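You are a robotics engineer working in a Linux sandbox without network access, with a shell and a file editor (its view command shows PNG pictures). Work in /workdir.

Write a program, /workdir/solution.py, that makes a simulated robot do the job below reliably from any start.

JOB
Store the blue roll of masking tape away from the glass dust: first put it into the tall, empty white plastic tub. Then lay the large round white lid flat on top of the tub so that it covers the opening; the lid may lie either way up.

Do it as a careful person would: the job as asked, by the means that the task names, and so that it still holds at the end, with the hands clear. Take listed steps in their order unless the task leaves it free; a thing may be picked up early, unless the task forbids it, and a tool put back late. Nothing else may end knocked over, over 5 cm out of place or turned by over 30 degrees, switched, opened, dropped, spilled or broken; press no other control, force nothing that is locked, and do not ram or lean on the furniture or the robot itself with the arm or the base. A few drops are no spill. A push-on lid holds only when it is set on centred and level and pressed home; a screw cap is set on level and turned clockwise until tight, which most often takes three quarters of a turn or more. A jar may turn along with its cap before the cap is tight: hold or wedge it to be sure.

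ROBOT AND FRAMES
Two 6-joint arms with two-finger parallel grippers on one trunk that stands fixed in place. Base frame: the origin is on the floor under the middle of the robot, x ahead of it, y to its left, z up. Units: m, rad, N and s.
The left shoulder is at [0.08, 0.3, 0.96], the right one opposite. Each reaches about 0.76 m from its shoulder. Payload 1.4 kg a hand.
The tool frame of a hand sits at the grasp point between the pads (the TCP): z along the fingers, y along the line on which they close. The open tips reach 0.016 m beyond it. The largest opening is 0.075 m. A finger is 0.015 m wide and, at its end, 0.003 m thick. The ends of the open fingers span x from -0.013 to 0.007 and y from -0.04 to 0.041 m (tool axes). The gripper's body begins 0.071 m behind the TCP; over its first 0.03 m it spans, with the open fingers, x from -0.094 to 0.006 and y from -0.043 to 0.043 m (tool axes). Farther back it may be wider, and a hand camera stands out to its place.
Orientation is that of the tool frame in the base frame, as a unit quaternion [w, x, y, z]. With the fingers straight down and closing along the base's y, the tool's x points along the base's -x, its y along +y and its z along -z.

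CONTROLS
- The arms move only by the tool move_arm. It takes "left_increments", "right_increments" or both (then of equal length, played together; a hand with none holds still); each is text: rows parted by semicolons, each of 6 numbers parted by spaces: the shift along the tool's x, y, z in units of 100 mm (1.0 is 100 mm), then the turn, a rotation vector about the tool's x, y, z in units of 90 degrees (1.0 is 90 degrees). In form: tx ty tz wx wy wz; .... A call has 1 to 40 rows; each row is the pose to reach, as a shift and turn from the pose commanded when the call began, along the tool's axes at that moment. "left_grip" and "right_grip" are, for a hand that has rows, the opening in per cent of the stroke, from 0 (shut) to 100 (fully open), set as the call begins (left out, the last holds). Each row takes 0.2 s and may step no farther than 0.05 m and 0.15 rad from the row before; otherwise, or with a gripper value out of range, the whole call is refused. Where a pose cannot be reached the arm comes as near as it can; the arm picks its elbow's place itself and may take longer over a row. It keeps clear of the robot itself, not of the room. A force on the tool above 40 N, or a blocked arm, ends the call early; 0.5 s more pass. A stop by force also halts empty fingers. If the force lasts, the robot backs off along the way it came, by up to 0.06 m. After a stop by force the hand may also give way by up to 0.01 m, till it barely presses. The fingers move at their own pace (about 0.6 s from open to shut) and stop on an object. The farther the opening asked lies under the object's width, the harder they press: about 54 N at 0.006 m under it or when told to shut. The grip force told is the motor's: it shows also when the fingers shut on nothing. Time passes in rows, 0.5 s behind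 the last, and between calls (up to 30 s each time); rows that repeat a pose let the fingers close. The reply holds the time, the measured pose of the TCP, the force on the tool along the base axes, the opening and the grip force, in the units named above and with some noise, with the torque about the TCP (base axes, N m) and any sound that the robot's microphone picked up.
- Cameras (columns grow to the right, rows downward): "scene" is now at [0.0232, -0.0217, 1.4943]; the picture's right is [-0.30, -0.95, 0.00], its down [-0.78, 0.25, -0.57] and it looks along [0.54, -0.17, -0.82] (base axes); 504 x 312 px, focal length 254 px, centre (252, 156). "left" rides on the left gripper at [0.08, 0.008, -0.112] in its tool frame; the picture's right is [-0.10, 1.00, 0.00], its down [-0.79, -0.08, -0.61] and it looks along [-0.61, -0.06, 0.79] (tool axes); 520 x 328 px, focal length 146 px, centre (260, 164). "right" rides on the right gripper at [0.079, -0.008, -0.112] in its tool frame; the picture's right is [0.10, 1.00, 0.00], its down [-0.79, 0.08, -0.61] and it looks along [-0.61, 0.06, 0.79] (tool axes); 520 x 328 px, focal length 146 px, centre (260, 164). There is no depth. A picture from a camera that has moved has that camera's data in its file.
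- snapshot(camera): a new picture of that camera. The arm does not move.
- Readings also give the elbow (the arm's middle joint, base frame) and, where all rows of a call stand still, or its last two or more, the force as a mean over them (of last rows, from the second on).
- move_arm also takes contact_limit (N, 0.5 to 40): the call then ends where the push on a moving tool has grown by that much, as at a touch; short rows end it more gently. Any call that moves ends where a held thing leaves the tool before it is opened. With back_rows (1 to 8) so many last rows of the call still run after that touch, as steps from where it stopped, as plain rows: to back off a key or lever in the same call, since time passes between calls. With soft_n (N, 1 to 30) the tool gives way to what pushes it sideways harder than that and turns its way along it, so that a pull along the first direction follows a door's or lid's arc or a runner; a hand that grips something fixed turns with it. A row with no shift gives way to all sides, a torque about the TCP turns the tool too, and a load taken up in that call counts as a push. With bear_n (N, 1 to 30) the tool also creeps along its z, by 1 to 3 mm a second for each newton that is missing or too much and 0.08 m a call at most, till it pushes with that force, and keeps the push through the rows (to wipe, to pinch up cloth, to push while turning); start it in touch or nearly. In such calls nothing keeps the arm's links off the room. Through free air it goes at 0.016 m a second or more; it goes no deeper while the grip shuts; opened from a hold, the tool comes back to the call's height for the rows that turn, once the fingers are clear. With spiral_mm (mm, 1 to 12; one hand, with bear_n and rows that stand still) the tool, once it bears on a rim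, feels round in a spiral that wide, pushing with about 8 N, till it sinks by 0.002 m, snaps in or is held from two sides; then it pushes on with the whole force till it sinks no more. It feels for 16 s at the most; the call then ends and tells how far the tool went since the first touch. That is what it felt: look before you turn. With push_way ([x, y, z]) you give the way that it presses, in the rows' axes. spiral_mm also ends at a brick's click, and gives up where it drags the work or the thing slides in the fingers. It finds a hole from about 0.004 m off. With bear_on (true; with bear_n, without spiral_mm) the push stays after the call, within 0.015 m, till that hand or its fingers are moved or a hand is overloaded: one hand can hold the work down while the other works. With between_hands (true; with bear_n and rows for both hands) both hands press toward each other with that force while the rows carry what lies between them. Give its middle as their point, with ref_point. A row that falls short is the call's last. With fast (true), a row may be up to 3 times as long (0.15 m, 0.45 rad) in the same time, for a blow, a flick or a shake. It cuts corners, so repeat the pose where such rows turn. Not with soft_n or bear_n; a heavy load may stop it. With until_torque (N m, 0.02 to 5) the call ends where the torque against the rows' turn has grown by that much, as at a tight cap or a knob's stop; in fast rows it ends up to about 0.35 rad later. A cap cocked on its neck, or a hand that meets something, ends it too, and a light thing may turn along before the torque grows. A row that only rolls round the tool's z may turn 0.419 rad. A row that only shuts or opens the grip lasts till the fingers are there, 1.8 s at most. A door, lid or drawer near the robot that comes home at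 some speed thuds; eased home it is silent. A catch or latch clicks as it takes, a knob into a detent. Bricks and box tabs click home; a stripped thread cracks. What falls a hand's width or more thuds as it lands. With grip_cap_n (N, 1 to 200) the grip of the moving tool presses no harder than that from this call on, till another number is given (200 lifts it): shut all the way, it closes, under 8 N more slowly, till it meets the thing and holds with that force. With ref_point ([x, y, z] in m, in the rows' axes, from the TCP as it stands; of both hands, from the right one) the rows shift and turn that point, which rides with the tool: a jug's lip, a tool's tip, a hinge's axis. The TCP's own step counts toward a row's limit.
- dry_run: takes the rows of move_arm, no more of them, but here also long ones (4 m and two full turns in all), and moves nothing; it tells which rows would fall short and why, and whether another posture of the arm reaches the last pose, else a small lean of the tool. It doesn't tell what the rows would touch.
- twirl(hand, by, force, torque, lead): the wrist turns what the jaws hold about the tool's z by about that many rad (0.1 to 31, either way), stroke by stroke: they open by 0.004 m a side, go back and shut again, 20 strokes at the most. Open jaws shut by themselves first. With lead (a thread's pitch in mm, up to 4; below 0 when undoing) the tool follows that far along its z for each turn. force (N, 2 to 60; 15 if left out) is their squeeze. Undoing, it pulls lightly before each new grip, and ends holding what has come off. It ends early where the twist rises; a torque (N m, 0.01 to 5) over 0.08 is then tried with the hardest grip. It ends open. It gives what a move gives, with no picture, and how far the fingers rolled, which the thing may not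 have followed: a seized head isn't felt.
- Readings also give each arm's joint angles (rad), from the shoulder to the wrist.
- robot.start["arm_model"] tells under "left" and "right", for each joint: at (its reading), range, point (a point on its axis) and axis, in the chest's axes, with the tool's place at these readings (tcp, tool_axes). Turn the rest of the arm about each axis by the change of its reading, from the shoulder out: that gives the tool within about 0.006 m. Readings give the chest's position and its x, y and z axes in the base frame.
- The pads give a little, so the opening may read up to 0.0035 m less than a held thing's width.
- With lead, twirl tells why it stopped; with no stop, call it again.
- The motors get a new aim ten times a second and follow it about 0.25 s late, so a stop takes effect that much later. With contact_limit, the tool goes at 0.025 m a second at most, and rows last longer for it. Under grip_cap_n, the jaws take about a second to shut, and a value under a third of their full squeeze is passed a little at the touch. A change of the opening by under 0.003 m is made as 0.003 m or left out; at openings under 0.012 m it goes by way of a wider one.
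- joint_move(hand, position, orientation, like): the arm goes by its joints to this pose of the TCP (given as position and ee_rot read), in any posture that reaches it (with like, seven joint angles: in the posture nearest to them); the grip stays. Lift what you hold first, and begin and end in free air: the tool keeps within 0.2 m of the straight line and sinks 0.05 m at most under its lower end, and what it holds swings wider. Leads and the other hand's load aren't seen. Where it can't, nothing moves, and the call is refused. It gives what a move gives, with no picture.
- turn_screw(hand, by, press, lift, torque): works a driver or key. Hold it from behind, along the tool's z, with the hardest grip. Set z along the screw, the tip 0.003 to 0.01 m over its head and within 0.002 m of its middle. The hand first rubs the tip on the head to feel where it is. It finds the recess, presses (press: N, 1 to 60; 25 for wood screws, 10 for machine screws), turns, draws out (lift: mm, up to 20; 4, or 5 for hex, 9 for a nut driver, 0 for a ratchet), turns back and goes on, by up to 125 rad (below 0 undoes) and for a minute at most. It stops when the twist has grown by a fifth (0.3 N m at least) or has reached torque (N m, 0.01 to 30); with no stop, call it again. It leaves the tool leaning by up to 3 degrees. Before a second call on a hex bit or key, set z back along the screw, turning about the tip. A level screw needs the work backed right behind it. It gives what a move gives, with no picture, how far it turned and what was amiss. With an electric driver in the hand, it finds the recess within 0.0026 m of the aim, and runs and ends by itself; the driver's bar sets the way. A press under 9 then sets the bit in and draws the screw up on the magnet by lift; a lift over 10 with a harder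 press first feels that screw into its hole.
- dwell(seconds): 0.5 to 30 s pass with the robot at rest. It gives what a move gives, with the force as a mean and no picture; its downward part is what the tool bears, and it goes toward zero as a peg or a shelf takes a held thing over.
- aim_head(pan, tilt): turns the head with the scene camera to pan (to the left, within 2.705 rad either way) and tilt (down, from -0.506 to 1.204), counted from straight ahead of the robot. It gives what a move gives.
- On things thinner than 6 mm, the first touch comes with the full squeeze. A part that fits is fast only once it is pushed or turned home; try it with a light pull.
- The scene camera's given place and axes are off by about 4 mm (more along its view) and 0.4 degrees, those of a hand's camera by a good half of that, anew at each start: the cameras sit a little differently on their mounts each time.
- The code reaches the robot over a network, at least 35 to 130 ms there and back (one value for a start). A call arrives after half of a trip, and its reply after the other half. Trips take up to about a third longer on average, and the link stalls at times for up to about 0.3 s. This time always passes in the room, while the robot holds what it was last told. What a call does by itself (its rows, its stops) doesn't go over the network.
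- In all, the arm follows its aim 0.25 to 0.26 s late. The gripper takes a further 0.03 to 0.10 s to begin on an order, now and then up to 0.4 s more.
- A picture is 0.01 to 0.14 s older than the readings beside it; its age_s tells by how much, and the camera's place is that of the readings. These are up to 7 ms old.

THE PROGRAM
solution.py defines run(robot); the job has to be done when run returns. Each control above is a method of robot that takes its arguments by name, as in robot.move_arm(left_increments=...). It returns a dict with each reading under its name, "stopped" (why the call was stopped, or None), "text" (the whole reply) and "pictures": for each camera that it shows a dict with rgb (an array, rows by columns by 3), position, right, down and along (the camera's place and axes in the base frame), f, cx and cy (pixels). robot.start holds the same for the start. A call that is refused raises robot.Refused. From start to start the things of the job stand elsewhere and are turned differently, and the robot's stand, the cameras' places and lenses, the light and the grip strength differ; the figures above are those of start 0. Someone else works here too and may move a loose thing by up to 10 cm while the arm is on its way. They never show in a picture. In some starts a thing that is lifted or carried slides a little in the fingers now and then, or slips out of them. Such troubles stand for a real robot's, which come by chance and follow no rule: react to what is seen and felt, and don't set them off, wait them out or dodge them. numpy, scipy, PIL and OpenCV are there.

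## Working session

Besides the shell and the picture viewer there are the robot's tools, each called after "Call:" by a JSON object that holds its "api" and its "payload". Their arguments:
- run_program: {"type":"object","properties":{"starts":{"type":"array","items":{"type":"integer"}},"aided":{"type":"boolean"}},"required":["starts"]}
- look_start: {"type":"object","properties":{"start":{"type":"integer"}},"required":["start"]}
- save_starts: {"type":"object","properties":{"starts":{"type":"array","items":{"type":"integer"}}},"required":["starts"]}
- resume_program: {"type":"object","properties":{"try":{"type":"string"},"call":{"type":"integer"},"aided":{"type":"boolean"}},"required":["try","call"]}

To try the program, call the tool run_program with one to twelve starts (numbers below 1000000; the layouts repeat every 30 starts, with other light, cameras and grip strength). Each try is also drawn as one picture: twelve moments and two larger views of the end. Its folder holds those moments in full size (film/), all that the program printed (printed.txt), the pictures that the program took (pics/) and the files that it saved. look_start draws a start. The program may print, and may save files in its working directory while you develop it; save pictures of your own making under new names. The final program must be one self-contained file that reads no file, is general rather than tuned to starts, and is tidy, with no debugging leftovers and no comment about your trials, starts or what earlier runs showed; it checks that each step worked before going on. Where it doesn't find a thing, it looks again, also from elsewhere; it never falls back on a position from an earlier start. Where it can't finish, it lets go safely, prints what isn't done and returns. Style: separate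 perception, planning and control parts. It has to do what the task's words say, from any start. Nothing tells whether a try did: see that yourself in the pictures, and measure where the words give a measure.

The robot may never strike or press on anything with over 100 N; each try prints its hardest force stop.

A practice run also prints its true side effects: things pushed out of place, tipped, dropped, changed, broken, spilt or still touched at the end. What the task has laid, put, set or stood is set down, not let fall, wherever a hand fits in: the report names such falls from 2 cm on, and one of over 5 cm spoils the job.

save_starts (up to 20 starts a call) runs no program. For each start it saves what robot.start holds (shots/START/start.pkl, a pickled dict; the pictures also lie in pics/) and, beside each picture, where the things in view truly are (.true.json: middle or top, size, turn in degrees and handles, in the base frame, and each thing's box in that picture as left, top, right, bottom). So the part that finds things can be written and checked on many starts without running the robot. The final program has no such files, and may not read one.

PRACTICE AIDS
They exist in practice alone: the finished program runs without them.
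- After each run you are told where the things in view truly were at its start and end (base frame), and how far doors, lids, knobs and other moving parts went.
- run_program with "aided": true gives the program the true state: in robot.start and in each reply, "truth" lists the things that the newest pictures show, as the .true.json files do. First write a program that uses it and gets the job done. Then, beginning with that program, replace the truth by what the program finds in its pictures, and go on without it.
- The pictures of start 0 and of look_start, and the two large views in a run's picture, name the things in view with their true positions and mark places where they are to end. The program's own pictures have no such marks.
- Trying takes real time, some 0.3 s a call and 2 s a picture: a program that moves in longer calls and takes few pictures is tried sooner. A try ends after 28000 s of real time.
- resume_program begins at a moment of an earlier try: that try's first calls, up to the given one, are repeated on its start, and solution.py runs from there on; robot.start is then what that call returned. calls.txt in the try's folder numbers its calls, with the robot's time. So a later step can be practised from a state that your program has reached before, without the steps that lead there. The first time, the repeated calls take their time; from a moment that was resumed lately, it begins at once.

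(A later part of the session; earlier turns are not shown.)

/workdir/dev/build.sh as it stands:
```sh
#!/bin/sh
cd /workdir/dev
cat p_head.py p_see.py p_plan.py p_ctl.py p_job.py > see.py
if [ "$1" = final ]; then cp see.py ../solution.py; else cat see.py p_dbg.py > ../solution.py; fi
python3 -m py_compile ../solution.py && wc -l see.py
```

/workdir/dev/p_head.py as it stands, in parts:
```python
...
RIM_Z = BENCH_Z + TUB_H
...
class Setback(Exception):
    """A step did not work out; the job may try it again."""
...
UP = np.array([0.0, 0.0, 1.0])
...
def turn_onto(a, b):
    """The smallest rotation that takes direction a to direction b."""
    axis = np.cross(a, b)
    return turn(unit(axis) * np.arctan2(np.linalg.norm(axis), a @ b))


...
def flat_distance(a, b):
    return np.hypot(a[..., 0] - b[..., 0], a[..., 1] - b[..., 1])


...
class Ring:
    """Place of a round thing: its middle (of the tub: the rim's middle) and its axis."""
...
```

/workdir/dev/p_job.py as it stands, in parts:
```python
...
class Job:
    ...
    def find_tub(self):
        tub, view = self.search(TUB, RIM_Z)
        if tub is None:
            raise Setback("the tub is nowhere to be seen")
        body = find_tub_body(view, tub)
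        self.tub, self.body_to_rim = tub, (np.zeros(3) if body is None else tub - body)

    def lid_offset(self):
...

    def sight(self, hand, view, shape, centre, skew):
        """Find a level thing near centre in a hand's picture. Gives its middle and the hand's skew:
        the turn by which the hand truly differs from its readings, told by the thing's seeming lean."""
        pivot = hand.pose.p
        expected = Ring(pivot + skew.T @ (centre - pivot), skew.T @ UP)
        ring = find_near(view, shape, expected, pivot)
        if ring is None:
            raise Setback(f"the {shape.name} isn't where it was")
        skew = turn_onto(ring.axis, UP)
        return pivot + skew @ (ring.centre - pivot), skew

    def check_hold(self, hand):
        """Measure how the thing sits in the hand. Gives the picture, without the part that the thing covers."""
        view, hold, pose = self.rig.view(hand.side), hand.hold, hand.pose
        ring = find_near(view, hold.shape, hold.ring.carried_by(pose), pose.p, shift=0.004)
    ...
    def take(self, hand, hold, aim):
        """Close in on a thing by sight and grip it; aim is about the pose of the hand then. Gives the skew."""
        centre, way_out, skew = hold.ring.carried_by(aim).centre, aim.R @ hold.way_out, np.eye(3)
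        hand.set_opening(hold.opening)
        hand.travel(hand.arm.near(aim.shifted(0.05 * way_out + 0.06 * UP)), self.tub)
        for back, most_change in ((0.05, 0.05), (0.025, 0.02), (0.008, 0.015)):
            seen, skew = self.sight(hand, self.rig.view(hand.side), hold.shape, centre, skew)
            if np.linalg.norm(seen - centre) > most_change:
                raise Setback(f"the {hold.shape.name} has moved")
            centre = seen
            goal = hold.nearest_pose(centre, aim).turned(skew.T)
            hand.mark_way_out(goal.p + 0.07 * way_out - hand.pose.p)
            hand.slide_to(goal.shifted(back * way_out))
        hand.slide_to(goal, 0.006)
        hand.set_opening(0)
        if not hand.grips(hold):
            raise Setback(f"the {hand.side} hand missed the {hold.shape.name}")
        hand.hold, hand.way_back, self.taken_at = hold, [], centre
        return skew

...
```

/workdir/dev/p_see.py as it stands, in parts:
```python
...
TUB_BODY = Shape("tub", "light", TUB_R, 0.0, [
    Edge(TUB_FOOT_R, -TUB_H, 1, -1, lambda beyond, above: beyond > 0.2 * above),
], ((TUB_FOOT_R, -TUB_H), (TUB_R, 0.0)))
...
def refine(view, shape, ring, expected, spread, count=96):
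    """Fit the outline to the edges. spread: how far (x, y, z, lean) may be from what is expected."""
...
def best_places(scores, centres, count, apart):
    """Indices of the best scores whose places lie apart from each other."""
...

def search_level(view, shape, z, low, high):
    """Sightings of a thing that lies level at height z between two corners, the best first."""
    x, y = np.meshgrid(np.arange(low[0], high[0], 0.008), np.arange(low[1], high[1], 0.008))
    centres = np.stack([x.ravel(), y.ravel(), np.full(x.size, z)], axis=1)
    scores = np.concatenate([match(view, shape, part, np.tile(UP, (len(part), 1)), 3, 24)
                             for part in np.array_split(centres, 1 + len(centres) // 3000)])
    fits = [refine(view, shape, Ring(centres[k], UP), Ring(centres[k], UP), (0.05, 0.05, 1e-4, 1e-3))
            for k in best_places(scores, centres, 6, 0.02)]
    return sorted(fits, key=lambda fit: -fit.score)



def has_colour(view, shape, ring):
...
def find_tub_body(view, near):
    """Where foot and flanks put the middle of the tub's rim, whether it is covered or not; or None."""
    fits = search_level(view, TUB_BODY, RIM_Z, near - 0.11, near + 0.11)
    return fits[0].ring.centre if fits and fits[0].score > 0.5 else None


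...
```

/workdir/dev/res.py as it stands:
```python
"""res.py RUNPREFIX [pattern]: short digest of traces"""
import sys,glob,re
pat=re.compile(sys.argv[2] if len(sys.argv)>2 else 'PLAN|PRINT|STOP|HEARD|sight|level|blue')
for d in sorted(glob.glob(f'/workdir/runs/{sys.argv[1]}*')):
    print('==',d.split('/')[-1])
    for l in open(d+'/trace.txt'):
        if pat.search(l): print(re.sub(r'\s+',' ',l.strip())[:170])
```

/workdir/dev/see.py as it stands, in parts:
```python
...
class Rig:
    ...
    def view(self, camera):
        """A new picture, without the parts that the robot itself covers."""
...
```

```bash
cd /workdir && python3 dev/res.py 010_ 'sight tub|level tub' | cut -c1-120; cat runs/010_start7/trace.txt | cut -c1-190 | sed 's/  */ /g'
```

```text
== 010_start0
16.4 pic 1 level tub 0.99 [ 500.7 -366.9 990. ] err [-0.3 3.1 -0. ]
73.6 sight tub [ 503.2 -365.9 991.9] skew [ 0.9 -0. 0. ] err [2.2 4.1 1.9]
76.8 sight tub [ 502.2 -366.5 990.3] skew [0.5 0.2 0. ] err [1.2 3.5 0.3]
89.8 sight tub [ 504.6 -363.5 991. ] skew [ 1.1 -0.2 0. ] err [2.6 6.5 1. ]
96.0 pic 12 level tub 0.99 [ 501.7 -367. 990. ] err [-0.3 3. -0. ]
122.7 pic 15 level tub 0.99 [ 501.7 -367. 990. ] err [-0.3 3. -0. ]
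147.0 sight tub [ 508.2 -367.1 993.6] skew [-0.9 -0.2 0. ] err [6.2 2.9 3.6]
== 010_start19
16.4 pic 1 level tub 0.99 [ 617.2 -145.8 990. ] err [ 0.2 8.2 -0. ]
35.6 pic 4 level tub 0.99 [ 617.4 -145.8 990. ] err [ 0.4 8.2 -0. ]
87.5 sight tub [ 613.9 -157.7 1001.2] skew [-2.8 1.8 0. ] err [-3.1 -3.7 11.2]
90.4 sight tub [ 614.6 -157.8 999.6] skew [-2.9 2. 0. ] err [-2.4 -3.8 9.6]
100.9 sight tub [ 614.1 -154.5 1001.9] skew [-2.8 1.8 0. ] err [-3.9 -0.5 11.9]
107.9 pic 15 level tub 0.99 [ 618.3 -145.6 990. ] err [ 0.3 8.4 -0. ]
135.8 sight tub [ 614.9 -156.1 999. ] skew [-2.5 2.1 0. ] err [-3.1 -2.1 9. ]
== 010_start2
16.8 pic 1 level tub 0.99 [ 568.7 -226. 990. ] err [-0.3 1. -0. ]
36.3 pic 4 level tub 0.99 [ 568.7 -225.9 990. ] err [-0.3 1.1 -0. ]
60.8 pic 8 level tub 0.99 [ 568.7 -225.9 990. ] err [-0.3 1.1 -0. ]
115.7 sight tub [ 572.7 -228.2 991.7] skew [ 2.9 -1.4 0. ] err [ 3.7 -1.2 1.7]
118.9 sight tub [ 571.5 -228.3 991.2] skew [ 2.4 -1.2 0. ] err [ 2.5 -1.3 1.2]
132.1 sight tub [ 572.6 -229.2 991.1] skew [ 2.3 -1.3 0. ] err [ 3.6 -2.2 1.1]
139.0 pic 19 level tub 0.99 [ 568.8 -225.6 990. ] err [-0.2 1.4 -0. ]
164.6 sight tub [ 569. -227.9 993.1] skew [ 1.4 -0.5 0. ] err [ 0. -0.9 3.1]
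202.8 sight tub [ 568.3 -225.8 994. ] skew [ 1.1 -0.7 0. ] err [-0.7 1.2 4. ]
240.3 sight tub [ 569.3 -227.1 991.6] skew [ 1.7 -0.6 0. ] err [ 0.3 -0.1 1.6]
== 010_start21
16.8 pic 1 level tub 0.99 [583. 49. 990.] err [-10. 3. -0.]
31.2 pic 4 level tub 0.99 [583.1 49. 990. ] err [-9.9 3. -0. ]
45.2 pic 7 level tub 0.99 [583.1 49. 990. ] err [-9.9 3. -0. ]
59.3 pic 10 level tub 0.99 [583.1 49. 990. ] err [-9.9 3. -0. ]
73.2 pic 13 level tub 0.99 [583.1 49. 990. ] err [-9.9 3. -0. ]
87.3 pic 16 level tub 0.99 [583.1 49. 990. ] err [-9.9 3. -0. ]
== 010_start3
16.6 pic 1 level tub 0.99 [ 525.2 -386.2 990. ] err [ 3.2 -5.2 0. ]
70.6 sight tub [ 528.6 -378.3 997.1] skew [0.8 0.4 0. ] err [6.6 2.7 7.1]
73.8 sight tub [ 527.5 -379. 994.9] skew [-0.1 1.1 0. ] err [5.5 2. 4.9]
86.0 sight tub [ 527.6 -378.9 996.6] skew [0.7 0.9 0. ] err [5.6 2.1 6.6]
92.3 pic 12 level tub 0.99 [ 524.9 -386.2 990. ] err [ 2.9 -5.2 0. ]
114.8 sight tub [ 526.9 -383.7 994.1] skew [-1.3 0.8 0. ] err [ 4.9 -2.7 4.1]
== 010_start7
17.0 pic 1 level tub 0.99 [ 523.9 -333.3 990. ] err [-5.1 0.7 -0. ]
72.0 sight tub [ 532.3 -336.1 990.3] skew [ 0.7 -1.9 0. ] err [ 3.3 -2.1 0.3]
75.4 sight tub [ 531.2 -336.2 990.6] skew [ 0.6 -2.1 0. ] err [ 2.2 -2.2 0.6]
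88.6 sight tub [ 533.8 -334. 990.2] skew [ 0.8 -2.1 0. ] err [3.8 0. 0.2]
95.2 pic 12 level tub 0.99 [ 525.2 -333.4 990. ] err [-4.8 0.6 -0. ]
123.7 sight tub [ 530. -335.2 989.3] skew [ 0.4 -1.5 0. ] err [-0. -1.2 -0.7]
 1.4 grip left 40 w 0.0295 F [0.8, 0.0, -0.8]
 4.4 move left to [ 367.9 302.9 1055. ] err [-1.4 0. 0.2] [-0.1 -0.2 0.2 0.1 -0.2 -0.2] w 0.0295 F [0.3, -0.1, -1.5]
 7.8 move left to [ 150.8 533.1 1070. ] err [ 0.5 -1.1 0.3] [ 0.2 -0.4 0.3 -0.2 0. 0.2] w 0.0295 F [0.5, 1.4, 1.7]
 9.2 grip right 40 w 0.0302 F [0.2, 0.1, -0.3]
 12.2 move right to [ 276. -301.9 1054. ] err [-0.7 -0.7 0.8] [-0.3 -0.3 0.1 -0. -0.3 -0.6] w 0.0302 F [0.4, 0.5, -2.7]
 15.7 move right to [ 150.8 -532.9 1070. ] err [ 0.4 -1.2 -0.5] [ 0.2 0.4 -0.2 0. 0.4 0.4] w 0.0302 F [0.7, 2.3, -1.4]
 17.0 pic 1 level tub 0.99 [ 523.9 -333.3 990. ] err [-5.1 0.7 -0. ]
 17.0 pic 1 level tape 0.7525 [445.3 151.6 752.5] err [-3.7 -1.4 0.5]
 17.0 PLAN tape left [ 4.2 -47. 9. ] slant 25 at [453.5 197.9 762.5] carrier right [ 0. -1. 0.] cost 0.0 5.5
 20.3 grip left 60 w 0.0445 F [1.4, 1.7, 1.1]
 25.4 move left to [453.5 197.9 872.5] err [ 0.5 1.2 -1. ] [-0.2 0.1 0. -0.2 -0.1 -0.5] w 0.0445 F [1.7, 0.0, 1.6]
 25.4 pic 2 near tape score 0.87 agr 0.87 view 1.00 d [ 4. -7.4 8.6] dlean 4.6
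 25.4 sight tape [444.3 151.6 758. ] skew [3.8 2.5 0. ] err [-4.7 -1.4 6. ]
 27.8 move left to [452.5 197.9 818. ] err [-0.8 -0. -1.2] [ 0.2 0.2 -0.1 0.2 0.6 0.5] w 0.0445 F [0.6, -0.6, 1.6]
 27.8 pic 3 near tape score 0.85 agr 0.86 view 0.93 d [ 2.6 0.7 -0.6] dlean 0.3
 27.8 sight tape [447.1 152.5 757.2] skew [4. 2.3 0. ] err [-1.9 -0.5 5.2]
 29.4 move left to [455.3 198.8 792.2] err [-0.1 0.2 -1.2] [-0.1 0.1 0.2 -0.4 -0.2 0.2] w 0.0445 F [3.0, -1.4, 1.6]
 29.4 pic 4 near tape score 0.83 agr 0.86 view 0.86 d [ 1.3 -0.6 -0.1] dlean 0.3
 29.4 sight tape [448.5 152. 756.9] skew [4.1 2.1 0. ] err [-0.5 -1. 4.9]
 31.0 move left to [456.7 198.3 774.9] err [-3.5 -0.6 -2.7] [-0. 0.1 0.5 -0.2 -0.4 0.1] w 0.0445 F [-1.6, 0.6, 1.7]
 32.4 move left to [456.7 198.3 766.9] err [ 2.6 -2.5 1.6] [ 0.2 0.1 -0.5 -0. -0. 0.1] w 0.0445 F [-1.0, 0.9, 2.4]
 33.6 grip left 0 w 0.0167 F [-2.7, 0.6, 1.7]
 36.0 move left to [459.7 196.2 868.6] err [-2.6 1. -4.1] [ 0. 0.4 0.2 0.2 0.1 -0. ] w 0.0167 F [-0.7, -0.2, -3.0]
 36.0 pic 5 near tape score 0.78 agr 0.86 view 0.65 d [ 0.3 -0.4 -1.4] dlean 0.2
 36.0 hold tape [ 4.5 -47.3 10.5] [-42.3 0.4 -90.6] truth [449. 154. 848.]
 38.8 move left to [461.1 196.1 931.6] err [-1.7 0.9 -1.2] [-0.1 -0. 0.2 0.2 -0.2 -0.1] w 0.0167 F [1.1, 0.1, -3.3]
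 40.0 grip right 75 w 0.0562 F [0.3, 1.6, -1.4]
 50.3 move right to [394.7 72.6 980. ] err [-1.6 0.4 -5.2] [ 0.3 0.5 0.2 -0.1 0.3 -0.1] w 0.0562 F [-1.2, -0.1, 4.5]
 50.3 pic 6 near tape score 0.76 agr 0.83 view 0.67 d [ 11.1 10.6 -11.8] dlean 6.2
 50.3 sight tape [460.3 155.9 903.9] skew [-5.3 -3.2 0. ] err [15.3 -0.1 -9.1]
 52.7 move right to [409.7 77. 904. ] err [ 0. 0.7 -0.1] [ 0.1 0.2 -0.2 -0.2 0.2 0.1] w 0.0562 F [-2.2, -1.2, 2.5]
 52.7 pic 7 near tape score 0.75 agr 0.76 view 0.92 d [-5. 8.3 2. ] dlean 2.8
 52.7 sight tape [455. 164.2 909.5] skew [-2.6 -4.1 0. ] err [ 9. 8.2 -3.5]
 54.3 move right to [420.5 104.4 909.5] err [ 1. -1.1 0.5] [-0.1 0.3 -0. -0.6 0.1 -0.3] w 0.0562 F [-1.0, -2.6, 2.8]
 54.3 pic 8 near tape score 0.78 agr 0.79 view 0.94 d [-2.4 1.3 0.8] dlean 0.6
 54.3 sight tape [452.5 165.5 909.5] skew [-3. -3.7 0. ] err [ 6.5 9.5 -4.5]
 55.9 move right to [428.9 118.7 909.5] err [ 0.7 -0. -2.4] [-0.1 0.5 -0.2 -0.2 -0. -0.1] w 0.0562 F [-0.9, -2.5, 2.9]
 57.1 move right to [434.1 124.8 909.5] err [-0.5 0.6 -3.1] [ 0. 0.1 -0. 0.6 -0.1 0. ] w 0.0562 F [-1.0, -2.4, 2.0]
 58.3 grip right 0 w 0.0243 F [-0.5, -3.1, 1.5]
 59.3 grip left 43 w 0.0317 F [-0.1, 0.2, -1.2]
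 61.3 move left to [460.6 196.3 992.7] err [ 0.8 -1.4 4.8] [ 0.1 -0.6 -0.1 -0.2 -0.1 -0. ] w 0.0317 F [-3.3, 1.3, -2.0]
 66.4 move left to [ 150.8 533.1 1070. ] err [-2.2 -1.4 -1.9] [-0.7 -0.4 0.7 -0.1 -0.6 -0.1] w 0.0317 F [1.1, 0.8, 1.8]
 72.0 move right to [ 493.8 -343.1 1121. ] err [-3.7 -0.1 -6.8] [-0.2 -0.1 0.8 0.7 -0.6 -0.3] w 0.0243 F [0.4, 1.2, -2.8]
 72.0 pic 9 near tape score 0.76 agr 0.86 view 0.59 d [ 0.2 -2.3 5.1] dlean 2.8
 72.0 hold tape [-9.7 -3.7 39.4] [ 4.3 -99.9 -2.3] truth [ 513. -335. 1092.]
 72.0 pic 9 near tub score 0.72 agr 0.82 view 0.59 d [ 4.2 -4.3 -1.1] dlean 2.0
 72.0 sight tub [ 532.3 -336.1 990.3] skew [ 0.7 -1.9 0. ] err [ 3.3 -2.1 0.3]
 75.4 move right to [ 506.2 -344.3 1034.9] err [-2.2 0.7 -2.2] [ 0. 0.1 0. 0.6 -0.2 0.1] w 0.0243 F [-0.3, 0.1, 0.1]
 75.4 pic 10 near tape score 0.84 agr 0.97 view 0.57 d [-1.1 -0.9 0.9] dlean 0.6
 75.4 hold tape [-8.7 -3.2 38.1] [ 3.2 -99.9 -2. ] truth [ 523. -336. 1006.]
 75.4 pic 10 near tub score 0.68 agr 0.75 view 0.67 d [-1.2 -0.1 0.3] dlean 0.2
 75.4 sight tub [ 531.2 -336.2 990.6] skew [ 0.6 -2.1 0. ] err [ 2.2 -2.2 0.6]
 81.2 move right to [ 523.2 -361.9 894.9] err [4.7 0.4 1.5] [-0. 1.8 -3.8 1.7 -0.3 -0.1] w 0.0242 F [-6.3, -0.4, -2.5]
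 82.8 grip right 52 w 0.0392 F [-0.5, -1.0, 0.5]
 88.6 move right to [ 490.1 -343.2 1114.1] err [ 1.3 1.3 -2.1] [ 0.2 0.5 -0.2 0.2 0. -0.4] w 0.0392 F [1.6, -0.8, -1.2]
 88.6 pic 11 near tub score 0.77 agr 0.80 view 0.83 d [ 1. 2. -0.3] dlean 0.2
 88.6 sight tub [ 533.8 -334. 990.2] skew [ 0.8 -2.1 0. ] err [3.8 0. 0.2]
 88.6 blue 0.045
 95.2 move right to [ 150.8 -532.9 1070. ] err [0.2 2.2 0.9] [ 0.2 -0.5 0.2 0.1 0.1 0.4] w 0.0392 F [1.0, -2.2, 2.7]
 95.2 pic 12 level lid 0.749 [449.2 -62.2 749. ] err [-3.8 -1.2 0. ]
 95.2 pic 12 level tub 0.99 [ 525.2 -333.4 990. ] err [-4.8 0.6 -0. ]
 95.2 PLAN lid right [ 6.4 -105. 11.1] slant 30 at [413.3 36.5 761.9] carrier right [-0.5 0. -0.9] cost 0.2 0.5
 97.8 grip right 37 w 0.0282 F [1.6, -1.5, 1.9]
107.5 move right to [413.3 36.5 871.9] err [-0.4 -0.4 -4.8] [ 0.1 0.5 0.3 -0.4 0.3 0.1] w 0.0282 F [2.8, 3.9, 0.0]
107.5 pic 13 near lid score 0.91 agr 0.97 view 0.73 d [ 5.7 -3.7 4.2] dlean 0.8
107.5 sight lid [455.9 -64.8 752.6] skew [ 0.6 -0.5 0. ] err [ 2.9 -3.8 3.6]
109.8 move right to [420. 33.9 815.5] err [ 1.1 -1.8 1.5] [-0.1 -0.4 0.4 -0.3 0.4 0.1] w 0.0282 F [-0.8, 0.8, 1.6]
109.8 pic 14 near lid score 0.89 agr 0.97 view 0.71 d [-0.3 0.8 -0.9] dlean 0.0
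109.8 sight lid [455.7 -63.9 751.7] skew [ 0.6 -0.5 0. ] err [ 2.7 -2.9 2.7]
111.3 move right to [419.8 34.7 789.5] err [-0.4 -0.7 -0.7] [ 0. 0.1 -0.1 0.3 0.1 -0.3] w 0.0282 F [-0.1, 0.1, 2.2]
111.3 pic 15 near lid score 0.81 agr 0.91 view 0.62 d [-0.8 1.4 -0.2] dlean 0.1
111.3 sight lid [454.8 -62.6 751.6] skew [ 0.5 -0.4 0. ] err [ 1.8 -1.6 2.6]
112.8 move right to [418.9 36.1 772.4] err [ 0.1 -0.8 -1.5] [-0.1 0.2 -0.1 0. -0. -0.2] w 0.0282 F [-0.2, 0.0, 2.7]
114.1 move right to [418.9 36.1 764.4] err [-0.6 -0.4 -1.9] [-0. 0.1 0.2 -0.3 -0. 0.2] w 0.0282 F [-0.3, -0.9, 2.1]
115.3 grip right 0 w 0.0019 F [0.1, -1.8, 1.5]
117.7 move right to [418.5 34.9 861.7] err [-0.3 -1. -4.3] [-0.2 0.3 0.4 -0.4 -0.3 0. ] w 0.0019 F [-0.9, -2.0, -1.5]
117.7 pic 16 near lid score 0.67 agr 0.78 view 0.56 d [7.2 3. 1.9] dlean 0.7
117.7 hold lid [ -1.3 -104.7 13.3] [-49.1 0.4 -87.1] truth [457. -60. 844.]
123.7 move right to [ 501.4 -389.9 1070.4] err [ 1.7 -0.9 -4. ] [-0.1 1. -0.8 0.4 -0.1 0.3] w 0.0019 F [1.8, -0.5, 0.2]
123.7 pic 17 near lid score 0.70 agr 0.81 view 0.57 d [-0. 1.2 0.3] dlean 0.4
123.7 hold lid [ -1.8 -103.5 13.3] [-49.5 0.8 -86.9] truth [ 543. -486. 1056.]
123.7 pic 17 near tub score 0.80 agr 0.89 view 0.64 d [ 2.7 -2.2 -1.7] dlean 1.6
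123.7 sight tub [ 530. -335.2 989.3] skew [ 0.4 -1.5 0. ] err [-0. -1.2 -0.7]
127.8 move right to [ 486.9 -240.8 1049.8] err [-2.8 0.9 0.5] [-0.1 -0.7 0.8 -0.1 -0.7 -0.1] w 0.0019 F [4.4, -0.5, 1.8]
127.8 pic 18 near lid score 0.73 agr 0.84 view 0.56 d [-0.6 -0.9 -0.5] dlean 0.3
127.8 hold lid [ -0.8 -104.2 13.3] [-49.1 0.5 -87.1] truth [ 524. -333. 1039.]
129.7 move right to [ 487.5 -239.8 1018. ] err [-2.8 -0.4 0.1] [ 0.1 -0.6 0.8 -0.1 0.2 0. ] w 0.0019 F [4.2, -0.4, 1.7]
129.7 pic 19 near lid score 0.69 agr 0.81 view 0.55 d [-1.6 -0.2 0.6] dlean 0.6
129.7 hold lid [ 0.3 -103.8 12. ] [-49.8 -0.2 -86.7] truth [ 524. -334. 1007.]
129.7 pic 20 level lid 1.008 None 
129.7 OFFSET None z 1008.0 true [ -6. 0. 1007.]
131.7 move right to [ 489.1 -239.6 1008.7] err [ 0.7 -0.6 0.2] [-0. -0. -0. -0.2 0.2 0.2] w 0.0019 F [2.8, 0.7, 2.5]
132.9 grip right 21 w 0.0159 F [1.7, 0.6, 2.1]
134.4 move right to [ 489.8 -240.4 1057.8] err [-0.4 -0.2 5.3] [ 0. -0.4 -0.5 0.2 0.1 -0. ] w 0.0159 F [5.1, 0.0, 3.4]
139.3 move right to [ 150.8 -532.9 1070. ] err [-2.2 2. 1.8] [-0.4 -0.6 0.1 0.3 -0.2 0. ] w 0.0159 F [2.0, -0.8, 1.7]
139.3 pic 21 level lid 0.999 [ 523.5 -334.1 999. ] err [-5.5 -0.1 0. ]
139.3 OFFSET [-1.7 -0.7 0. ] z 999.0 true [ -1. 0. 999.]
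139.3 PRINT Done: the tape is in the tub and the lid covers it.
```

```bash
cd /workdir/dev && python3 - <<'E'
import re
s=open('p_see.py').read()
s=s.replace('''def search_level(view, shape, z, low, high):''','''def refine_level(view, shape, centre):
    return refine(view, shape, Ring(centre, UP), Ring(centre, UP), (0.05, 0.05, 1e-4, 1e-3))


def search_level(view, shape, z, low, high):''')
s=s.replace('''    fits = [refine(view, shape, Ring(centres[k], UP), Ring(centres[k], UP), (0.05, 0.05, 1e-4, 1e-3))
            for k in best_places(scores, centres, 6, 0.02)]
    return sorted(fits, key=lambda fit: -fit.score)


''','''    return [refine_level(view, shape, centres[k]) for k in best_places(scores, centres, 6, 0.02)]

''')
s=s.replace('between two corners, the best first."""','between two corners."""')
s=s.replace('''    fits = search_level(view, TUB_BODY, RIM_Z, near - 0.11, near + 0.11)
    return fits[0].ring.centre if fits and fits[0].score > 0.5 else None
''','''    fits = [refine_level(view, TUB_BODY, near), *search_level(view, TUB_BODY, RIM_Z, near - 0.11, near + 0.11)]
    fit = max(fits, key=lambda fit: fit.score - 4 * min(0.02, flat_distance(fit.ring.centre, near)))
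    return fit.ring.centre if fit.score > 0.5 else None
''')
open('p_see.py','w').write(s)
s=open('p_job.py').read()
s=s.replace('''        self.tub, self.body_to_rim = tub, (np.zeros(3) if body is None else tub - body)
''','''        agrees = body is not None and flat_distance(body, tub) < 0.012
        self.tub, self.body_to_rim = tub, (tub - body if agrees else np.zeros(3))
''')
s=s.replace('def sight(self, hand, view, shape, centre, skew):','def sight(self, hand, view, shape, centre, skew, most_change=0.035):')
s=s.replace('''        skew = turn_onto(ring.axis, UP)
        return pivot + skew @ (ring.centre - pivot), skew
''','''        skew = turn_onto(ring.axis, UP)
        seen = pivot + skew @ (ring.centre - pivot)
        if np.linalg.norm(seen - centre) > most_change:
            raise Setback(f"the {shape.name} has moved")
        return seen, skew
''')
s=s.replace('''            seen, skew = self.sight(hand, self.rig.view(hand.side), hold.shape, centre, skew)
            if np.linalg.norm(seen - centre) > most_change:
                raise Setback(f"the {hold.shape.name} has moved")
            centre = seen
''','''            centre, skew = self.sight(hand, self.rig.view(hand.side), hold.shape, centre, skew, most_change)
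''')
open('p_job.py','w').write(s)
E
./build.sh
```

```text
1211 see.py
```

Call:
{"api": "run_program", "payload": {"starts": [21,1,6,9,10,12,13,15], "aided": true}}

```text
start 21: the program ran to its end; ended at 280 s after 125 calls; force stops 0; side effects: none; picture: runs/011_start21/film.png
truly, at the start (base frame, m): masking tape middle [0.222, 0.477, 0.752], turned 121.0 degrees; kiln wash tub middle [0.593, 0.046, 0.865], turned 90.0 degrees; kiln wash tub lid middle [0.351, 0.273, 0.749], turned 58.0 degrees; coral base on its handle middle [0.129, 0.753, 0.767], turned -45.0 degrees; spark lighter middle [0.352, 0.504, 0.75], turned -45.0 degrees; marker pen middle [0.057, 0.58, 0.749], turned -45.0 degrees; lighter button middle [0.331, 0.525, 0.761], slid to -0.0 (shut 0.0, open 0.006); tungsten pick middle [0.392, 0.59, 0.747], turned -45.0 degrees; glass mashing tweezers middle [0.371, 0.548, 0.748], turned -45.0 degrees; graphite reamer middle [0.415, 0.61, 0.749], turned -45.0 degrees; tweezer arm middle [0.395, 0.541, 0.748], turned to -0.0 degrees (shut 0.0, open 5.0); blue wave on its handle middle [0.323, 0.766, 0.77], turned 46.0 degrees; graphite paddle middle [0.476, 0.62, 0.75], turned -45.0 degrees; green turtle on its handle middle [0.293, 0.851, 0.748], turned 45.0 degrees; clear glass tube middle [0.191, 0.94, 0.766], turned 45.0 degrees; thin clear rod middle [0.17, 0.961, 0.761], turned 45.0 degrees
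truly, at the end (base frame, m): kiln wash tub middle [0.598, 0.044, 0.865], turned 91.0 degrees; kiln wash tub lid middle [0.351, 0.273, 0.749], turned 58.0 degrees; coral base on its handle middle [0.129, 0.753, 0.767], turned -45.0 degrees; lighter button middle [0.331, 0.525, 0.761], slid to -0.0 (shut 0.0, open 0.006); spark lighter middle [0.352, 0.504, 0.75], turned -45.0 degrees; glass mashing tweezers middle [0.371, 0.548, 0.748], turned -45.0 degrees; tungsten pick middle [0.392, 0.59, 0.747], turned -45.0 degrees; tweezer arm middle [0.395, 0.541, 0.748], turned to -0.0 degrees (shut 0.0, open 5.0); graphite reamer middle [0.415, 0.61, 0.749], turned -45.0 degrees
truly, parts that move: lighter button slides from 0 (shut) to 6 (open) mm: -0 at the start, -0 to -0 on the way, -0 at the end; tweezer arm turns from 0 (shut) to 5 (open) degrees: -0 at the start, -0 to -0 on the way, -0 at the end; ultraviolet lamp slider slides from 0 (shut) to 8 (open) mm: -0 at the start, -0 to -0 on the way, -0 at the end; kiln door turns from 0 (shut) to 92 (open) degrees: 0 at the start, 0 to 0 on the way, 0 at the end; kiln rod flap turns from 0 (shut) to 120 (open) degrees: -0 at the start, -0 to -0 on the way, -0 at the end
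Setback: the tape isn't seen in the tub.
Setback: the lid isn't where it was.
Setback: the lid isn't where it was.
Setback: the lid isn't where it was.
Setback: the lid isn't where it was.
Setback: the lid isn't where it was.
Setback: the lid isn't where it was.
Setback: the lid isn't where it was.
Setback: the lid isn't where it was.
Not done: the tape is in the tub, but the lid does not cover it.

start 1: the program ran to its end; ended at 95 s after 45 calls; force stops 0; side effects: none; picture: runs/011_start1/film.png
truly, at the start (base frame, m): masking tape middle [0.595, 0.135, 0.752], turned -1.0 degrees; kiln wash tub middle [0.536, -0.317, 0.865], turned -170.0 degrees; kiln wash tub lid middle [0.525, -0.074, 0.749], turned 85.0 degrees; marker pen middle [0.55, 0.32, 0.749], turned -90.0 degrees; coral base on its handle middle [0.724, 0.391, 0.767], turned -90.0 degrees; spark lighter middle [0.705, 0.058, 0.75], turned -90.0 degrees; lighter button middle [0.705, 0.087, 0.761], slid to -0.0 (shut 0.0, open 0.006); ultraviolet hand lamp middle [0.705, -0.177, 0.754], turned -90.0 degrees; glass mashing tweezers middle [0.75, 0.075, 0.748], turned -90.0 degrees; hood fan switch middle [0.665, 0.64, 0.777], turned to 0.0 degrees (shut 0.0, open 90.0)
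truly, at the end (base frame, m): masking tape middle [0.542, -0.341, 0.8], turned -102.0 degrees; kiln wash tub middle [0.536, -0.317, 0.865], turned -170.0 degrees; kiln wash tub lid middle [0.525, -0.074, 0.749], turned 85.0 degrees
truly, parts that move: lighter button slides from 0 (shut) to 6 (open) mm: -0 at the start, -0 to -0 on the way, -0 at the end; hood fan switch turns from 0 (shut) to 90 (open) degrees: 0 at the start, 0 to 0 on the way, 0 at the end; tweezer arm turns from 0 (shut) to 5 (open) degrees: -0 at the start, -0 to -0 on the way, -0 at the end; ultraviolet lamp slider slides from 0 (shut) to 8 (open) mm: -0 at the start, -0 to -0 on the way, -0 at the end
Done: the tape is in the tub and the lid covers it.

start 6: the program ran to its end; ended at 187 s after 101 calls; force stops 0; side effects: none; picture: runs/011_start6/film.png
truly, at the start (base frame, m): masking tape middle [0.493, 0.265, 0.752], turned 96.0 degrees; kiln wash tub middle [0.48, -0.282, 0.865], turned 90.0 degrees; kiln wash tub lid middle [0.402, -0.031, 0.749], turned 86.0 degrees; marker pen middle [0.45, 0.42, 0.749], turned -90.0 degrees; spark lighter middle [0.605, 0.158, 0.75], turned -90.0 degrees; lighter button middle [0.605, 0.187, 0.761], slid to -0.0 (shut 0.0, open 0.006); coral base on its handle middle [0.624, 0.491, 0.767], turned -90.0 degrees; glass mashing tweezers middle [0.65, 0.175, 0.748], turned -90.0 degrees; tweezer arm middle [0.662, 0.153, 0.748], turned to -0.0 degrees (shut 0.0, open 5.0); tungsten pick middle [0.695, 0.19, 0.747], turned -90.0 degrees; graphite reamer middle [0.725, 0.188, 0.749], turned -90.0 degrees; scrap glass tin middle [0.65, -0.385, 0.77], turned -90.0 degrees; sponge middle [0.404, -0.573, 0.549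]; quench jar middle [0.675, -0.28, 0.79], turned -90.0 degrees; graphite paddle middle [0.775, 0.153, 0.75], turned -90.0 degrees; lid middle [0.685, -0.195, 0.81], turned -90.0 degrees
truly, at the end (base frame, m): masking tape middle [0.48, -0.305, 0.8], turned 81.0 degrees; kiln wash tub middle [0.48, -0.282, 0.865], turned 90.0 degrees; kiln wash tub lid middle [0.48, -0.28, 0.999], turned 56.0 degrees; marker pen middle [0.45, 0.42, 0.749], turned -90.0 degrees
truly, parts that move: lighter button slides from 0 (shut) to 6 (open) mm: -0 at the start, -0 to -0 on the way, -0 at the end; tweezer arm turns from 0 (shut) to 5 (open) degrees: -0 at the start, -0 to -0 on the way, -0 at the end; ultraviolet lamp slider slides from 0 (shut) to 8 (open) mm: -0 at the start, -0 to -0 on the way, -0 at the end; kiln door turns from 0 (shut) to 92 (open) degrees: 0 at the start, 0 to 0 on the way, 0 at the end; kiln rod flap turns from 0 (shut) to 120 (open) degrees: -0 at the start, -0 to -0 on the way, -0 at the end
Setback: the lid isn't where it was.
Done: the tape is in the tub and the lid covers it.

start 9: the program ran to its end; ended at 198 s after 102 calls; force stops 0; side effects: none; picture: runs/011_start9/film.png
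truly, at the start (base frame, m): masking tape middle [0.455, 0.24, 0.752], turned -72.0 degrees; kiln wash tub middle [0.522, -0.356, 0.865], turned 80.0 degrees; kiln wash tub lid middle [0.492, -0.023, 0.749], turned 88.0 degrees; marker pen middle [0.5, 0.42, 0.749], turned -90.0 degrees; spark lighter middle [0.655, 0.158, 0.75], turned -90.0 degrees; lighter button middle [0.655, 0.187, 0.761], slid to -0.0 (shut 0.0, open 0.006); coral base on its handle middle [0.674, 0.491, 0.767], turned -90.0 degrees; glass mashing tweezers middle [0.7, 0.175, 0.748], turned -90.0 degrees; tweezer arm middle [0.712, 0.153, 0.748], turned to -0.0 degrees (shut 0.0, open 5.0); tungsten pick middle [0.745, 0.19, 0.747], turned -90.0 degrees; graphite reamer middle [0.775, 0.188, 0.749], turned -90.0 degrees; scrap glass tin middle [0.7, -0.385, 0.77], turned -90.0 degrees; ultraviolet hand lamp middle [0.655, -0.077, 0.754], turned -90.0 degrees; quench jar middle [0.725, -0.28, 0.79], turned -90.0 degrees; lid middle [0.735, -0.195, 0.81], turned -90.0 degrees
truly, at the end (base frame, m): masking tape middle [0.509, -0.343, 0.756], turned 178.0 degrees; kiln wash tub middle [0.522, -0.355, 0.865], turned 80.0 degrees; kiln wash tub lid middle [0.492, -0.023, 0.749], turned 88.0 degrees
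truly, parts that move: lighter button slides from 0 (shut) to 6 (open) mm: -0 at the start, -0 to -0 on the way, -0 at the end; tweezer arm turns from 0 (shut) to 5 (open) degrees: -0 at the start, -0 to -0 on the way, -0 at the end; ultraviolet lamp slider slides from 0 (shut) to 8 (open) mm: -0 at the start, -0 to -0 on the way, -0 at the end; kiln door turns from 0 (shut) to 92 (open) degrees: 0 at the start, 0 to 0 on the way, 0 at the end; kiln rod flap turns from 0 (shut) to 120 (open) degrees: -0 at the start, -0 to -0 on the way, -0 at the end
Setback: the tape has moved.
Setback: the lid isn't where it was.
Setback: the lid isn't where it was.
Setback: the lid isn't where it was.
Setback: the lid isn't where it was.
Setback: the lid isn't where it was.
Setback: the lid isn't where it was.
Setback: the lid isn't where it was.
Setback: the lid isn't where it was.
Not done: the tape is in the tub, but the lid does not cover it.

start 10: the program ran to its end; ended at 188 s after 97 calls; force stops 0; side effects: none; picture: runs/011_start10/film.png
truly, at the start (base frame, m): masking tape middle [0.499, 0.18, 0.752], turned 102.0 degrees; kiln wash tub middle [0.51, -0.352, 0.865], turned -98.0 degrees; kiln wash tub lid middle [0.463, -0.063, 0.749], turned -174.0 degrees; marker pen middle [0.5, 0.37, 0.749], turned -90.0 degrees; coral base on its handle middle [0.674, 0.441, 0.767], turned -90.0 degrees; spark lighter middle [0.655, 0.108, 0.75], turned -90.0 degrees; lighter button middle [0.655, 0.137, 0.761], slid to -0.0 (shut 0.0, open 0.006); glass mashing tweezers middle [0.7, 0.125, 0.748], turned -90.0 degrees; tungsten pick middle [0.745, 0.14, 0.747], turned -90.0 degrees; tweezer arm middle [0.712, 0.103, 0.748], turned to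 -0.0 degrees (shut 0.0, open 5.0); ultraviolet hand lamp middle [0.655, -0.127, 0.754], turned -90.0 degrees; graphite reamer middle [0.775, 0.138, 0.749], turned -90.0 degrees; quench jar middle [0.725, -0.33, 0.79], turned -90.0 degrees; scrap glass tin middle [0.7, -0.435, 0.77], turned -90.0 degrees; lid middle [0.735, -0.245, 0.81], turned -90.0 degrees
truly, at the end (base frame, m): masking tape middle [0.546, -0.349, 0.8], turned -100.0 degrees; kiln wash tub middle [0.509, -0.353, 0.865], turned -97.0 degrees; kiln wash tub lid middle [0.507, -0.35, 0.999], turned 166.0 degrees
truly, parts that move: lighter button slides from 0 (shut) to 6 (open) mm: -0 at the start, -0 to -0 on the way, -0 at the end; tweezer arm turns from 0 (shut) to 5 (open) degrees: -0 at the start, -0 to -0 on the way, -0 at the end; kiln door turns from 0 (shut) to 92 (open) degrees: 0 at the start, 0 to 0 on the way, 0 at the end; kiln rod flap turns from 0 (shut) to 120 (open) degrees: -0 at the start, -0 to -0 on the way, -0 at the end; ultraviolet lamp slider slides from 0 (shut) to 8 (open) mm: -0 at the start, -0 to -0 on the way, -0 at the end
Setback: the lid isn't where it was.
Done: the tape is in the tub and the lid covers it.

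start 12: the program ran to its end; ended at 160 s after 87 calls; force stops 0; side effects: none; picture: runs/011_start12/film.png
truly, at the start (base frame, m): masking tape middle [0.475, 0.172, 0.752], turned -126.0 degrees; kiln wash tub middle [0.526, -0.332, 0.865], turned 71.0 degrees; kiln wash tub lid middle [0.522, -0.052, 0.749], turned 18.0 degrees; marker pen middle [0.55, 0.37, 0.749], turned -90.0 degrees; coral base on its handle middle [0.724, 0.441, 0.767], turned -90.0 degrees; spark lighter middle [0.705, 0.108, 0.75], turned -90.0 degrees; lighter button middle [0.705, 0.137, 0.761], slid to -0.0 (shut 0.0, open 0.006); glass mashing tweezers middle [0.75, 0.125, 0.748], turned -90.0 degrees; tweezer arm middle [0.762, 0.103, 0.748], turned to -0.0 degrees (shut 0.0, open 5.0); tungsten pick middle [0.795, 0.14, 0.747], turned -90.0 degrees
truly, at the end (base frame, m): masking tape middle [0.502, -0.336, 0.756], turned 179.0 degrees; kiln wash tub middle [0.525, -0.331, 0.865], turned 71.0 degrees; kiln wash tub lid middle [0.522, -0.327, 0.999], turned 32.0 degrees
truly, parts that move: lighter button slides from 0 (shut) to 6 (open) mm: -0 at the start, -0 to -0 on the way, -0 at the end; tweezer arm turns from 0 (shut) to 5 (open) degrees: -0 at the start, -0 to -0 on the way, -0 at the end; kiln rod flap turns from 0 (shut) to 120 (open) degrees: -0 at the start, -0 to -0 on the way, -0 at the end; kiln door turns from 0 (shut) to 92 (open) degrees: 0 at the start, 0 to 0 on the way, 0 at the end
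Done: the tape is in the tub and the lid covers it.

start 13: the program ran to its end; ended at 212 s after 120 calls; force stops 0; side effects: none; picture: runs/011_start13/film.png
truly, at the start (base frame, m): masking tape middle [0.61, 0.186, 0.752], turned 180.0 degrees; kiln wash tub middle [0.522, -0.427, 0.865], turned -52.0 degrees; kiln wash tub lid middle [0.537, -0.088, 0.749], turned 77.0 degrees; marker pen middle [0.55, 0.37, 0.749], turned -90.0 degrees; coral base on its handle middle [0.724, 0.441, 0.767], turned -90.0 degrees; spark lighter middle [0.705, 0.108, 0.75], turned -90.0 degrees; lighter button middle [0.705, 0.137, 0.761], slid to -0.0 (shut 0.0, open 0.006); glass mashing tweezers middle [0.75, 0.125, 0.748], turned -90.0 degrees; tweezer arm middle [0.762, 0.103, 0.748], turned to -0.0 degrees (shut 0.0, open 5.0); tungsten pick middle [0.795, 0.14, 0.747], turned -90.0 degrees
truly, at the end (base frame, m): masking tape middle [0.562, -0.452, 0.799], turned 53.0 degrees; kiln wash tub middle [0.523, -0.427, 0.865], turned -52.0 degrees; kiln wash tub lid middle [0.518, -0.429, 0.999], turned 33.0 degrees
truly, parts that move: lighter button slides from 0 (shut) to 6 (open) mm: -0 at the start, -0 to -0 on the way, -0 at the end; tweezer arm turns from 0 (shut) to 5 (open) degrees: -0 at the start, -0 to -0 on the way, -0 at the end; ultraviolet lamp slider slides from 0 (shut) to 8 (open) mm: -0 at the start, -0 to -0 on the way, -0 at the end; kiln door turns from 0 (shut) to 92 (open) degrees: 0 at the start, 0 to 0 on the way, 0 at the end; kiln rod flap turns from 0 (shut) to 120 (open) degrees: -0 at the start, -0 to -0 on the way, -0 at the end; top drawer slides from 0 (shut) to 290 (open) mm: 0 at the start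, 0 to 0 on the way, 0 at the end
Setback: the lid left the right hand.
Done: the tape is in the tub and the lid covers it.

start 15: the program ran to its end; ended at 189 s after 107 calls; force stops 0; side effects: none; picture: runs/011_start15/film.png
truly, at the start (base frame, m): masking tape middle [0.548, 0.297, 0.752], turned -123.0 degrees; kiln wash tub middle [0.563, -0.271, 0.865], turned 24.0 degrees; kiln wash tub lid middle [0.608, 0.058, 0.749], turned -8.0 degrees; marker pen middle [0.6, 0.47, 0.749], turned -90.0 degrees; lighter button middle [0.755, 0.237, 0.761], slid to -0.0 (shut 0.0, open 0.006); spark lighter middle [0.755, 0.208, 0.75], turned -90.0 degrees; glass mashing tweezers middle [0.8, 0.225, 0.748], turned -90.0 degrees; coral base on its handle middle [0.774, 0.541, 0.767], turned -90.0 degrees; tweezer arm middle [0.812, 0.203, 0.748], turned to -0.0 degrees (shut 0.0, open 5.0)
truly, at the end (base frame, m): masking tape middle [0.578, -0.29, 0.8], turned 120.0 degrees; kiln wash tub middle [0.563, -0.271, 0.865], turned 24.0 degrees; kiln wash tub lid middle [0.557, -0.272, 0.999], turned -21.0 degrees
truly, parts that move: lighter button slides from 0 (shut) to 6 (open) mm: -0 at the start, -0 to -0 on the way, -0 at the end; tweezer arm turns from 0 (shut) to 5 (open) degrees: -0 at the start, -0 to -0 on the way, -0 at the end; ultraviolet lamp slider slides from 0 (shut) to 8 (open) mm: -0 at the start, -0 to -0 on the way, -0 at the end; kiln door turns from 0 (shut) to 92 (open) degrees: 0 at the start, 0 to 0 on the way, 0 at the end; kiln rod flap turns from 0 (shut) to 120 (open) degrees: -0 at the start, -0 to -0 on the way, -0 at the end
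Done: the tape is in the tub and the lid covers it.
```

```bash
cd /workdir && for s in 1 9 21 6 10; do echo == $s; grep -E 'level|OFFSET|body|PRINT|PLAN|blue|near lid' runs/011_start$s/trace.txt | sed 's/  */ /g' | cut -c1-150 | tail -n +3 | head -22; done
```

```text
== 1
 16.1 pic 1 level tape 0.7525 [599.8 130.1 752.5] err [ 4.8 -4.9 0.5]
 16.1 PLAN tape left [ 4.9 -47. 8.5] slant 30 at [607.9 176.4 762.4] carrier right [ 0. -1. 0.] cost 0.1 5.6
 88.6 blue 0.038
 95.1 pic 12 level lid 0.999 [ 543.3 -325.7 999. ] err [ 18.3 -251.7 250. ]
 95.1 body [ 1.5 -0.1 -0. ]
 95.1 OFFSET [3. 1.2 0. ] true [-11. 243. 749.]
 95.1 pic 12 level lid 0.999 [ 543.3 -325.7 999. ] err [ 18.3 -251.7 250. ]
 95.1 body [ 1.5 -0.1 -0. ]
 95.1 OFFSET [3. 1.2 0. ] true [-11. 243. 749.]
 95.1 PRINT Done: the tape is in the tub and the lid covers it.
== 9
 17.0 pic 1 level tape 0.7525 [448.3 243.2 752.5] err [-6.7 3.2 0.5]
 17.0 PLAN tape left [ 4.2 -47. 9. ] slant 25 at [448.3 290.2 762.5] carrier right [ 0. -1. 0.] cost 0.0 5.5
 27.8 PRINT Setback: the tape has moved.
 37.0 pic 4 level tub 0.99 [ 514.1 -349.1 990. ] err [-7.9 6.9 -0. ]
 37.0 body [ 2.8 -2.1 0. ]
 37.0 pic 4 level tape 0.7525 [529.1 205.5 752.5] err [-6.9 3.5 0.5]
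 37.0 PLAN tape left [ 4.2 -47. 9. ] slant 25 at [537.3 251.8 762.5] carrier right [ 0. -1. 0.] cost 0.0 5.5
111.3 blue 0.037
117.9 pic 15 level lid 0.999 [ 506.7 -342.4 999. ] err [ 14.7 -319.4 250. ]
117.9 body [ 2.8 -1.3 0. ]
117.9 OFFSET [-7.5 6.7 0. ] true [-30. 332. 749.]
117.9 pic 15 level lid 0.999 [ 506.7 -342.4 999. ] err [ 14.7 -319.4 250. ]
117.9 body [ 2.8 -1.3 0. ]
117.9 OFFSET [-7.5 6.7 0. ] true [-30. 332. 749.]
117.9 PLAN lid right [ 6.4 105. 11.1] slant 30 at [ 454.2 -433.3 1011.9] carrier right [-0.5 0. -0.9] cost 0.3 0.3
123.2 pic 16 near lid score 0.47 agr 0.51 view 0.71 d [-9. 9.6 45.9] dlean 10.0
123.2 PRINT Setback: the lid isn't where it was.
128.1 pic 17 level lid 0.999 [ 506.9 -342.3 999. ] err [ 14.9 -319.3 250. ]
128.1 body [ 3. -1.6 0. ]
128.1 OFFSET [-7.2 6.8 0. ] true [-30. 332. 749.]
128.1 pic 17 level lid 0.999 [ 506.9 -342.3 999. ] err [ 14.9 -319.3 250. ]
128.1 body [ 3. -1.6 0. ]
== 21
 16.6 pic 1 level tape 0.7525 [219.2 480.1 752.5] err [-2.8 3.1 0.5]
 16.6 PLAN tape left [ 3.4 47. 9.3] slant 20 at [265.4 472. 762.4] carrier left [-0.3 0. -0.9] cost 0.2 11.9
 58.3 blue 0.000
 58.3 PRINT Setback: the tape isn't seen in the tub.
 67.3 pic 9 level tub 0.99 [587.5 47.6 990. ] err [-10.5 3.6 -0. ]
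 67.3 body [4.4 0.7 0. ]
 67.3 pic 9 level tape 0.7525 None 
 69.9 pic 10 level tape 0.7525 None 
 72.4 pic 11 level tape 0.7525 None 
 81.1 pic 12 level tape 0.7525 None 
 89.6 pic 13 level tape 0.7525 None 
 97.8 blue 0.038
107.1 pic 15 level lid 0.999 [578.8 47.5 999. ] err [ 227.8 -225.5 250. ]
107.1 body [3.8 0.6 0. ]
107.1 OFFSET [-8.7 -0.2 0. ] true [-247. 229. 749.]
107.1 pic 15 level lid 0.999 [578.8 47.5 999. ] err [ 227.8 -225.5 250. ]
107.1 body [3.8 0.6 0. ]
107.1 OFFSET [-8.7 -0.2 0. ] true [-247. 229. 749.]
107.1 PLAN lid left [ 8.3 -105. 8.3] slant 45 at [ 578.8 152.5 1010.8] carrier left [-0.7 0. -0.7] cost 1.1 1.1
115.2 pic 16 near lid score 0.52 agr 0.56 view 0.74 d [ 17.6 1.2 -10.1] dlean 1.2
117.6 pic 17 near lid score 0.49 agr 0.53 view 0.69 d [-8.1 1. 2.8] dlean 1.0
117.6 PRINT Setback: the lid isn't where it was.
== 6
 16.7 pic 1 level tape 0.7525 [488.4 260.8 752.5] err [-4.6 -4.2 0.5]
 16.7 PLAN tape left [ 4.2 -47. 9. ] slant 25 at [488.4 307.8 762.5] carrier right [ 0. -1. 0.] cost 0.0 5.5
 87.2 blue 0.037
 93.9 pic 12 level lid 0.999 None 
 93.9 pic 12 level tub 0.99 [ 475.1 -283.8 990. ] err [-4.9 -1.8 0. ]
 93.9 OFFSET None true [-78. 251. 749.]
 93.9 pic 12 level tub 0.99 [ 475.1 -283.8 990. ] err [-4.9 -1.8 0. ]
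 93.9 body [ 1.1 -1.6 0. ]
 93.9 pic 12 level lid 0.749 [398.4 -34.2 749. ] err [-3.6 -3.2 0. ]
 93.9 PLAN lid right [ 6.4 -105. 11.1] slant 30 at [380.1 69.2 761.9] carrier right [-0.5 0. -0.9] cost 0.3 1.5
106.2 pic 13 near lid score 0.92 agr 0.98 view 0.74 d [ 4.5 -2.8 6.9] dlean 0.5
108.5 pic 14 near lid score 0.89 agr 0.96 view 0.71 d [ 0.1 0.2 -1.1] dlean 0.3
109.9 pic 15 near lid score 0.31 agr 0.38 view 0.50 d [-2.1 -6. 21.4] dlean 5.9
109.9 PRINT Setback: the lid isn't where it was.
123.4 pic 16 level lid 0.999 None 
123.4 pic 16 level tub 0.99 [ 475.1 -283.9 990. ] err [-4.9 -1.9 0. ]
123.4 OFFSET None true [-24. 332. 749.]
123.4 pic 16 level tub 0.99 [ 475.1 -283.9 990. ] err [-4.9 -1.9 0. ]
123.4 body [ 1.6 -1.7 0. ]
123.4 pic 16 level lid 0.749 [452.9 47.2 749. ] err [-3.1 -2.8 0. ]
123.4 PLAN lid right [ 6.4 105. 11.1] slant 30 at [488.9 -51.5 761.9] carrier right [-0.5 0. -0.9] cost 0.1 0.4
134.4 pic 17 near lid score 0.86 agr 0.90 view 0.82 d [ 8.3 -0.3 3. ] dlean 1.1
== 10
 16.6 pic 1 level tape 0.7525 [495.6 190.6 752.5] err [-3.4 10.6 0.5]
 16.6 PLAN tape left [ 4.2 -47. 9. ] slant 25 at [503.7 236.9 762.5] carrier right [ 0. -1. 0.] cost 0.0 5.5
 92.3 blue 0.055
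 98.9 pic 12 level lid 0.999 None 
 98.9 pic 12 level tub 0.99 [ 510.1 -347.6 990. ] err [0.1 4.4 0. ]
 98.9 OFFSET None true [-47. 289. 749.]
 98.9 pic 12 level tub 0.99 [ 510.1 -347.6 990. ] err [0.1 4.4 0. ]
 98.9 body [ 0.8 0.7 -0. ]
 98.9 pic 12 level lid 0.749 [461.5 -56.2 749. ] err [-1.5 6.8 0. ]
 98.9 PLAN lid right [ 6.4 105. 11.1] slant 30 at [ 409. -147.2 761.9] carrier right [-0.5 0. -0.9] cost 0.4 0.7
108.4 pic 13 near lid score 0.91 agr 0.96 view 0.80 d [ -8.4 -23. -12.2] dlean 4.5
110.8 pic 14 near lid score 0.48 agr 0.51 view 0.82 d [ 16.3 -50.4 -0.1] dlean 4.2
110.8 PRINT Setback: the lid isn't where it was.
122.5 pic 15 level lid 0.999 None 
122.5 pic 15 level tub 0.99 [ 510. -347.6 990. ] err [0. 4.4 0. ]
122.5 OFFSET None true [-36. 225. 749.]
122.5 pic 15 level tub 0.99 [ 510. -347.6 990. ] err [0. 4.4 0. ]
122.5 body [ 0. 0.5 -0. ]
122.5 pic 15 level lid 0.749 [ 472.9 -120.3 749. ] err [-1.1 6.7 0. ]
122.5 PLAN lid right [ 6.4 -105. 11.1] slant 30 at [405.4 -39.9 761.9] carrier right [-0.5 0. -0.9] cost 0.1 1.4
133.2 pic 16 near lid score 0.85 agr 0.96 view 0.60 d [ -5.3 -26.6 -5.9] dlean 4.3
135.6 pic 17 near lid score 0.86 agr 0.93 view 0.71 d [ 1.1 2.5 -1.8] dlean 0.3
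```

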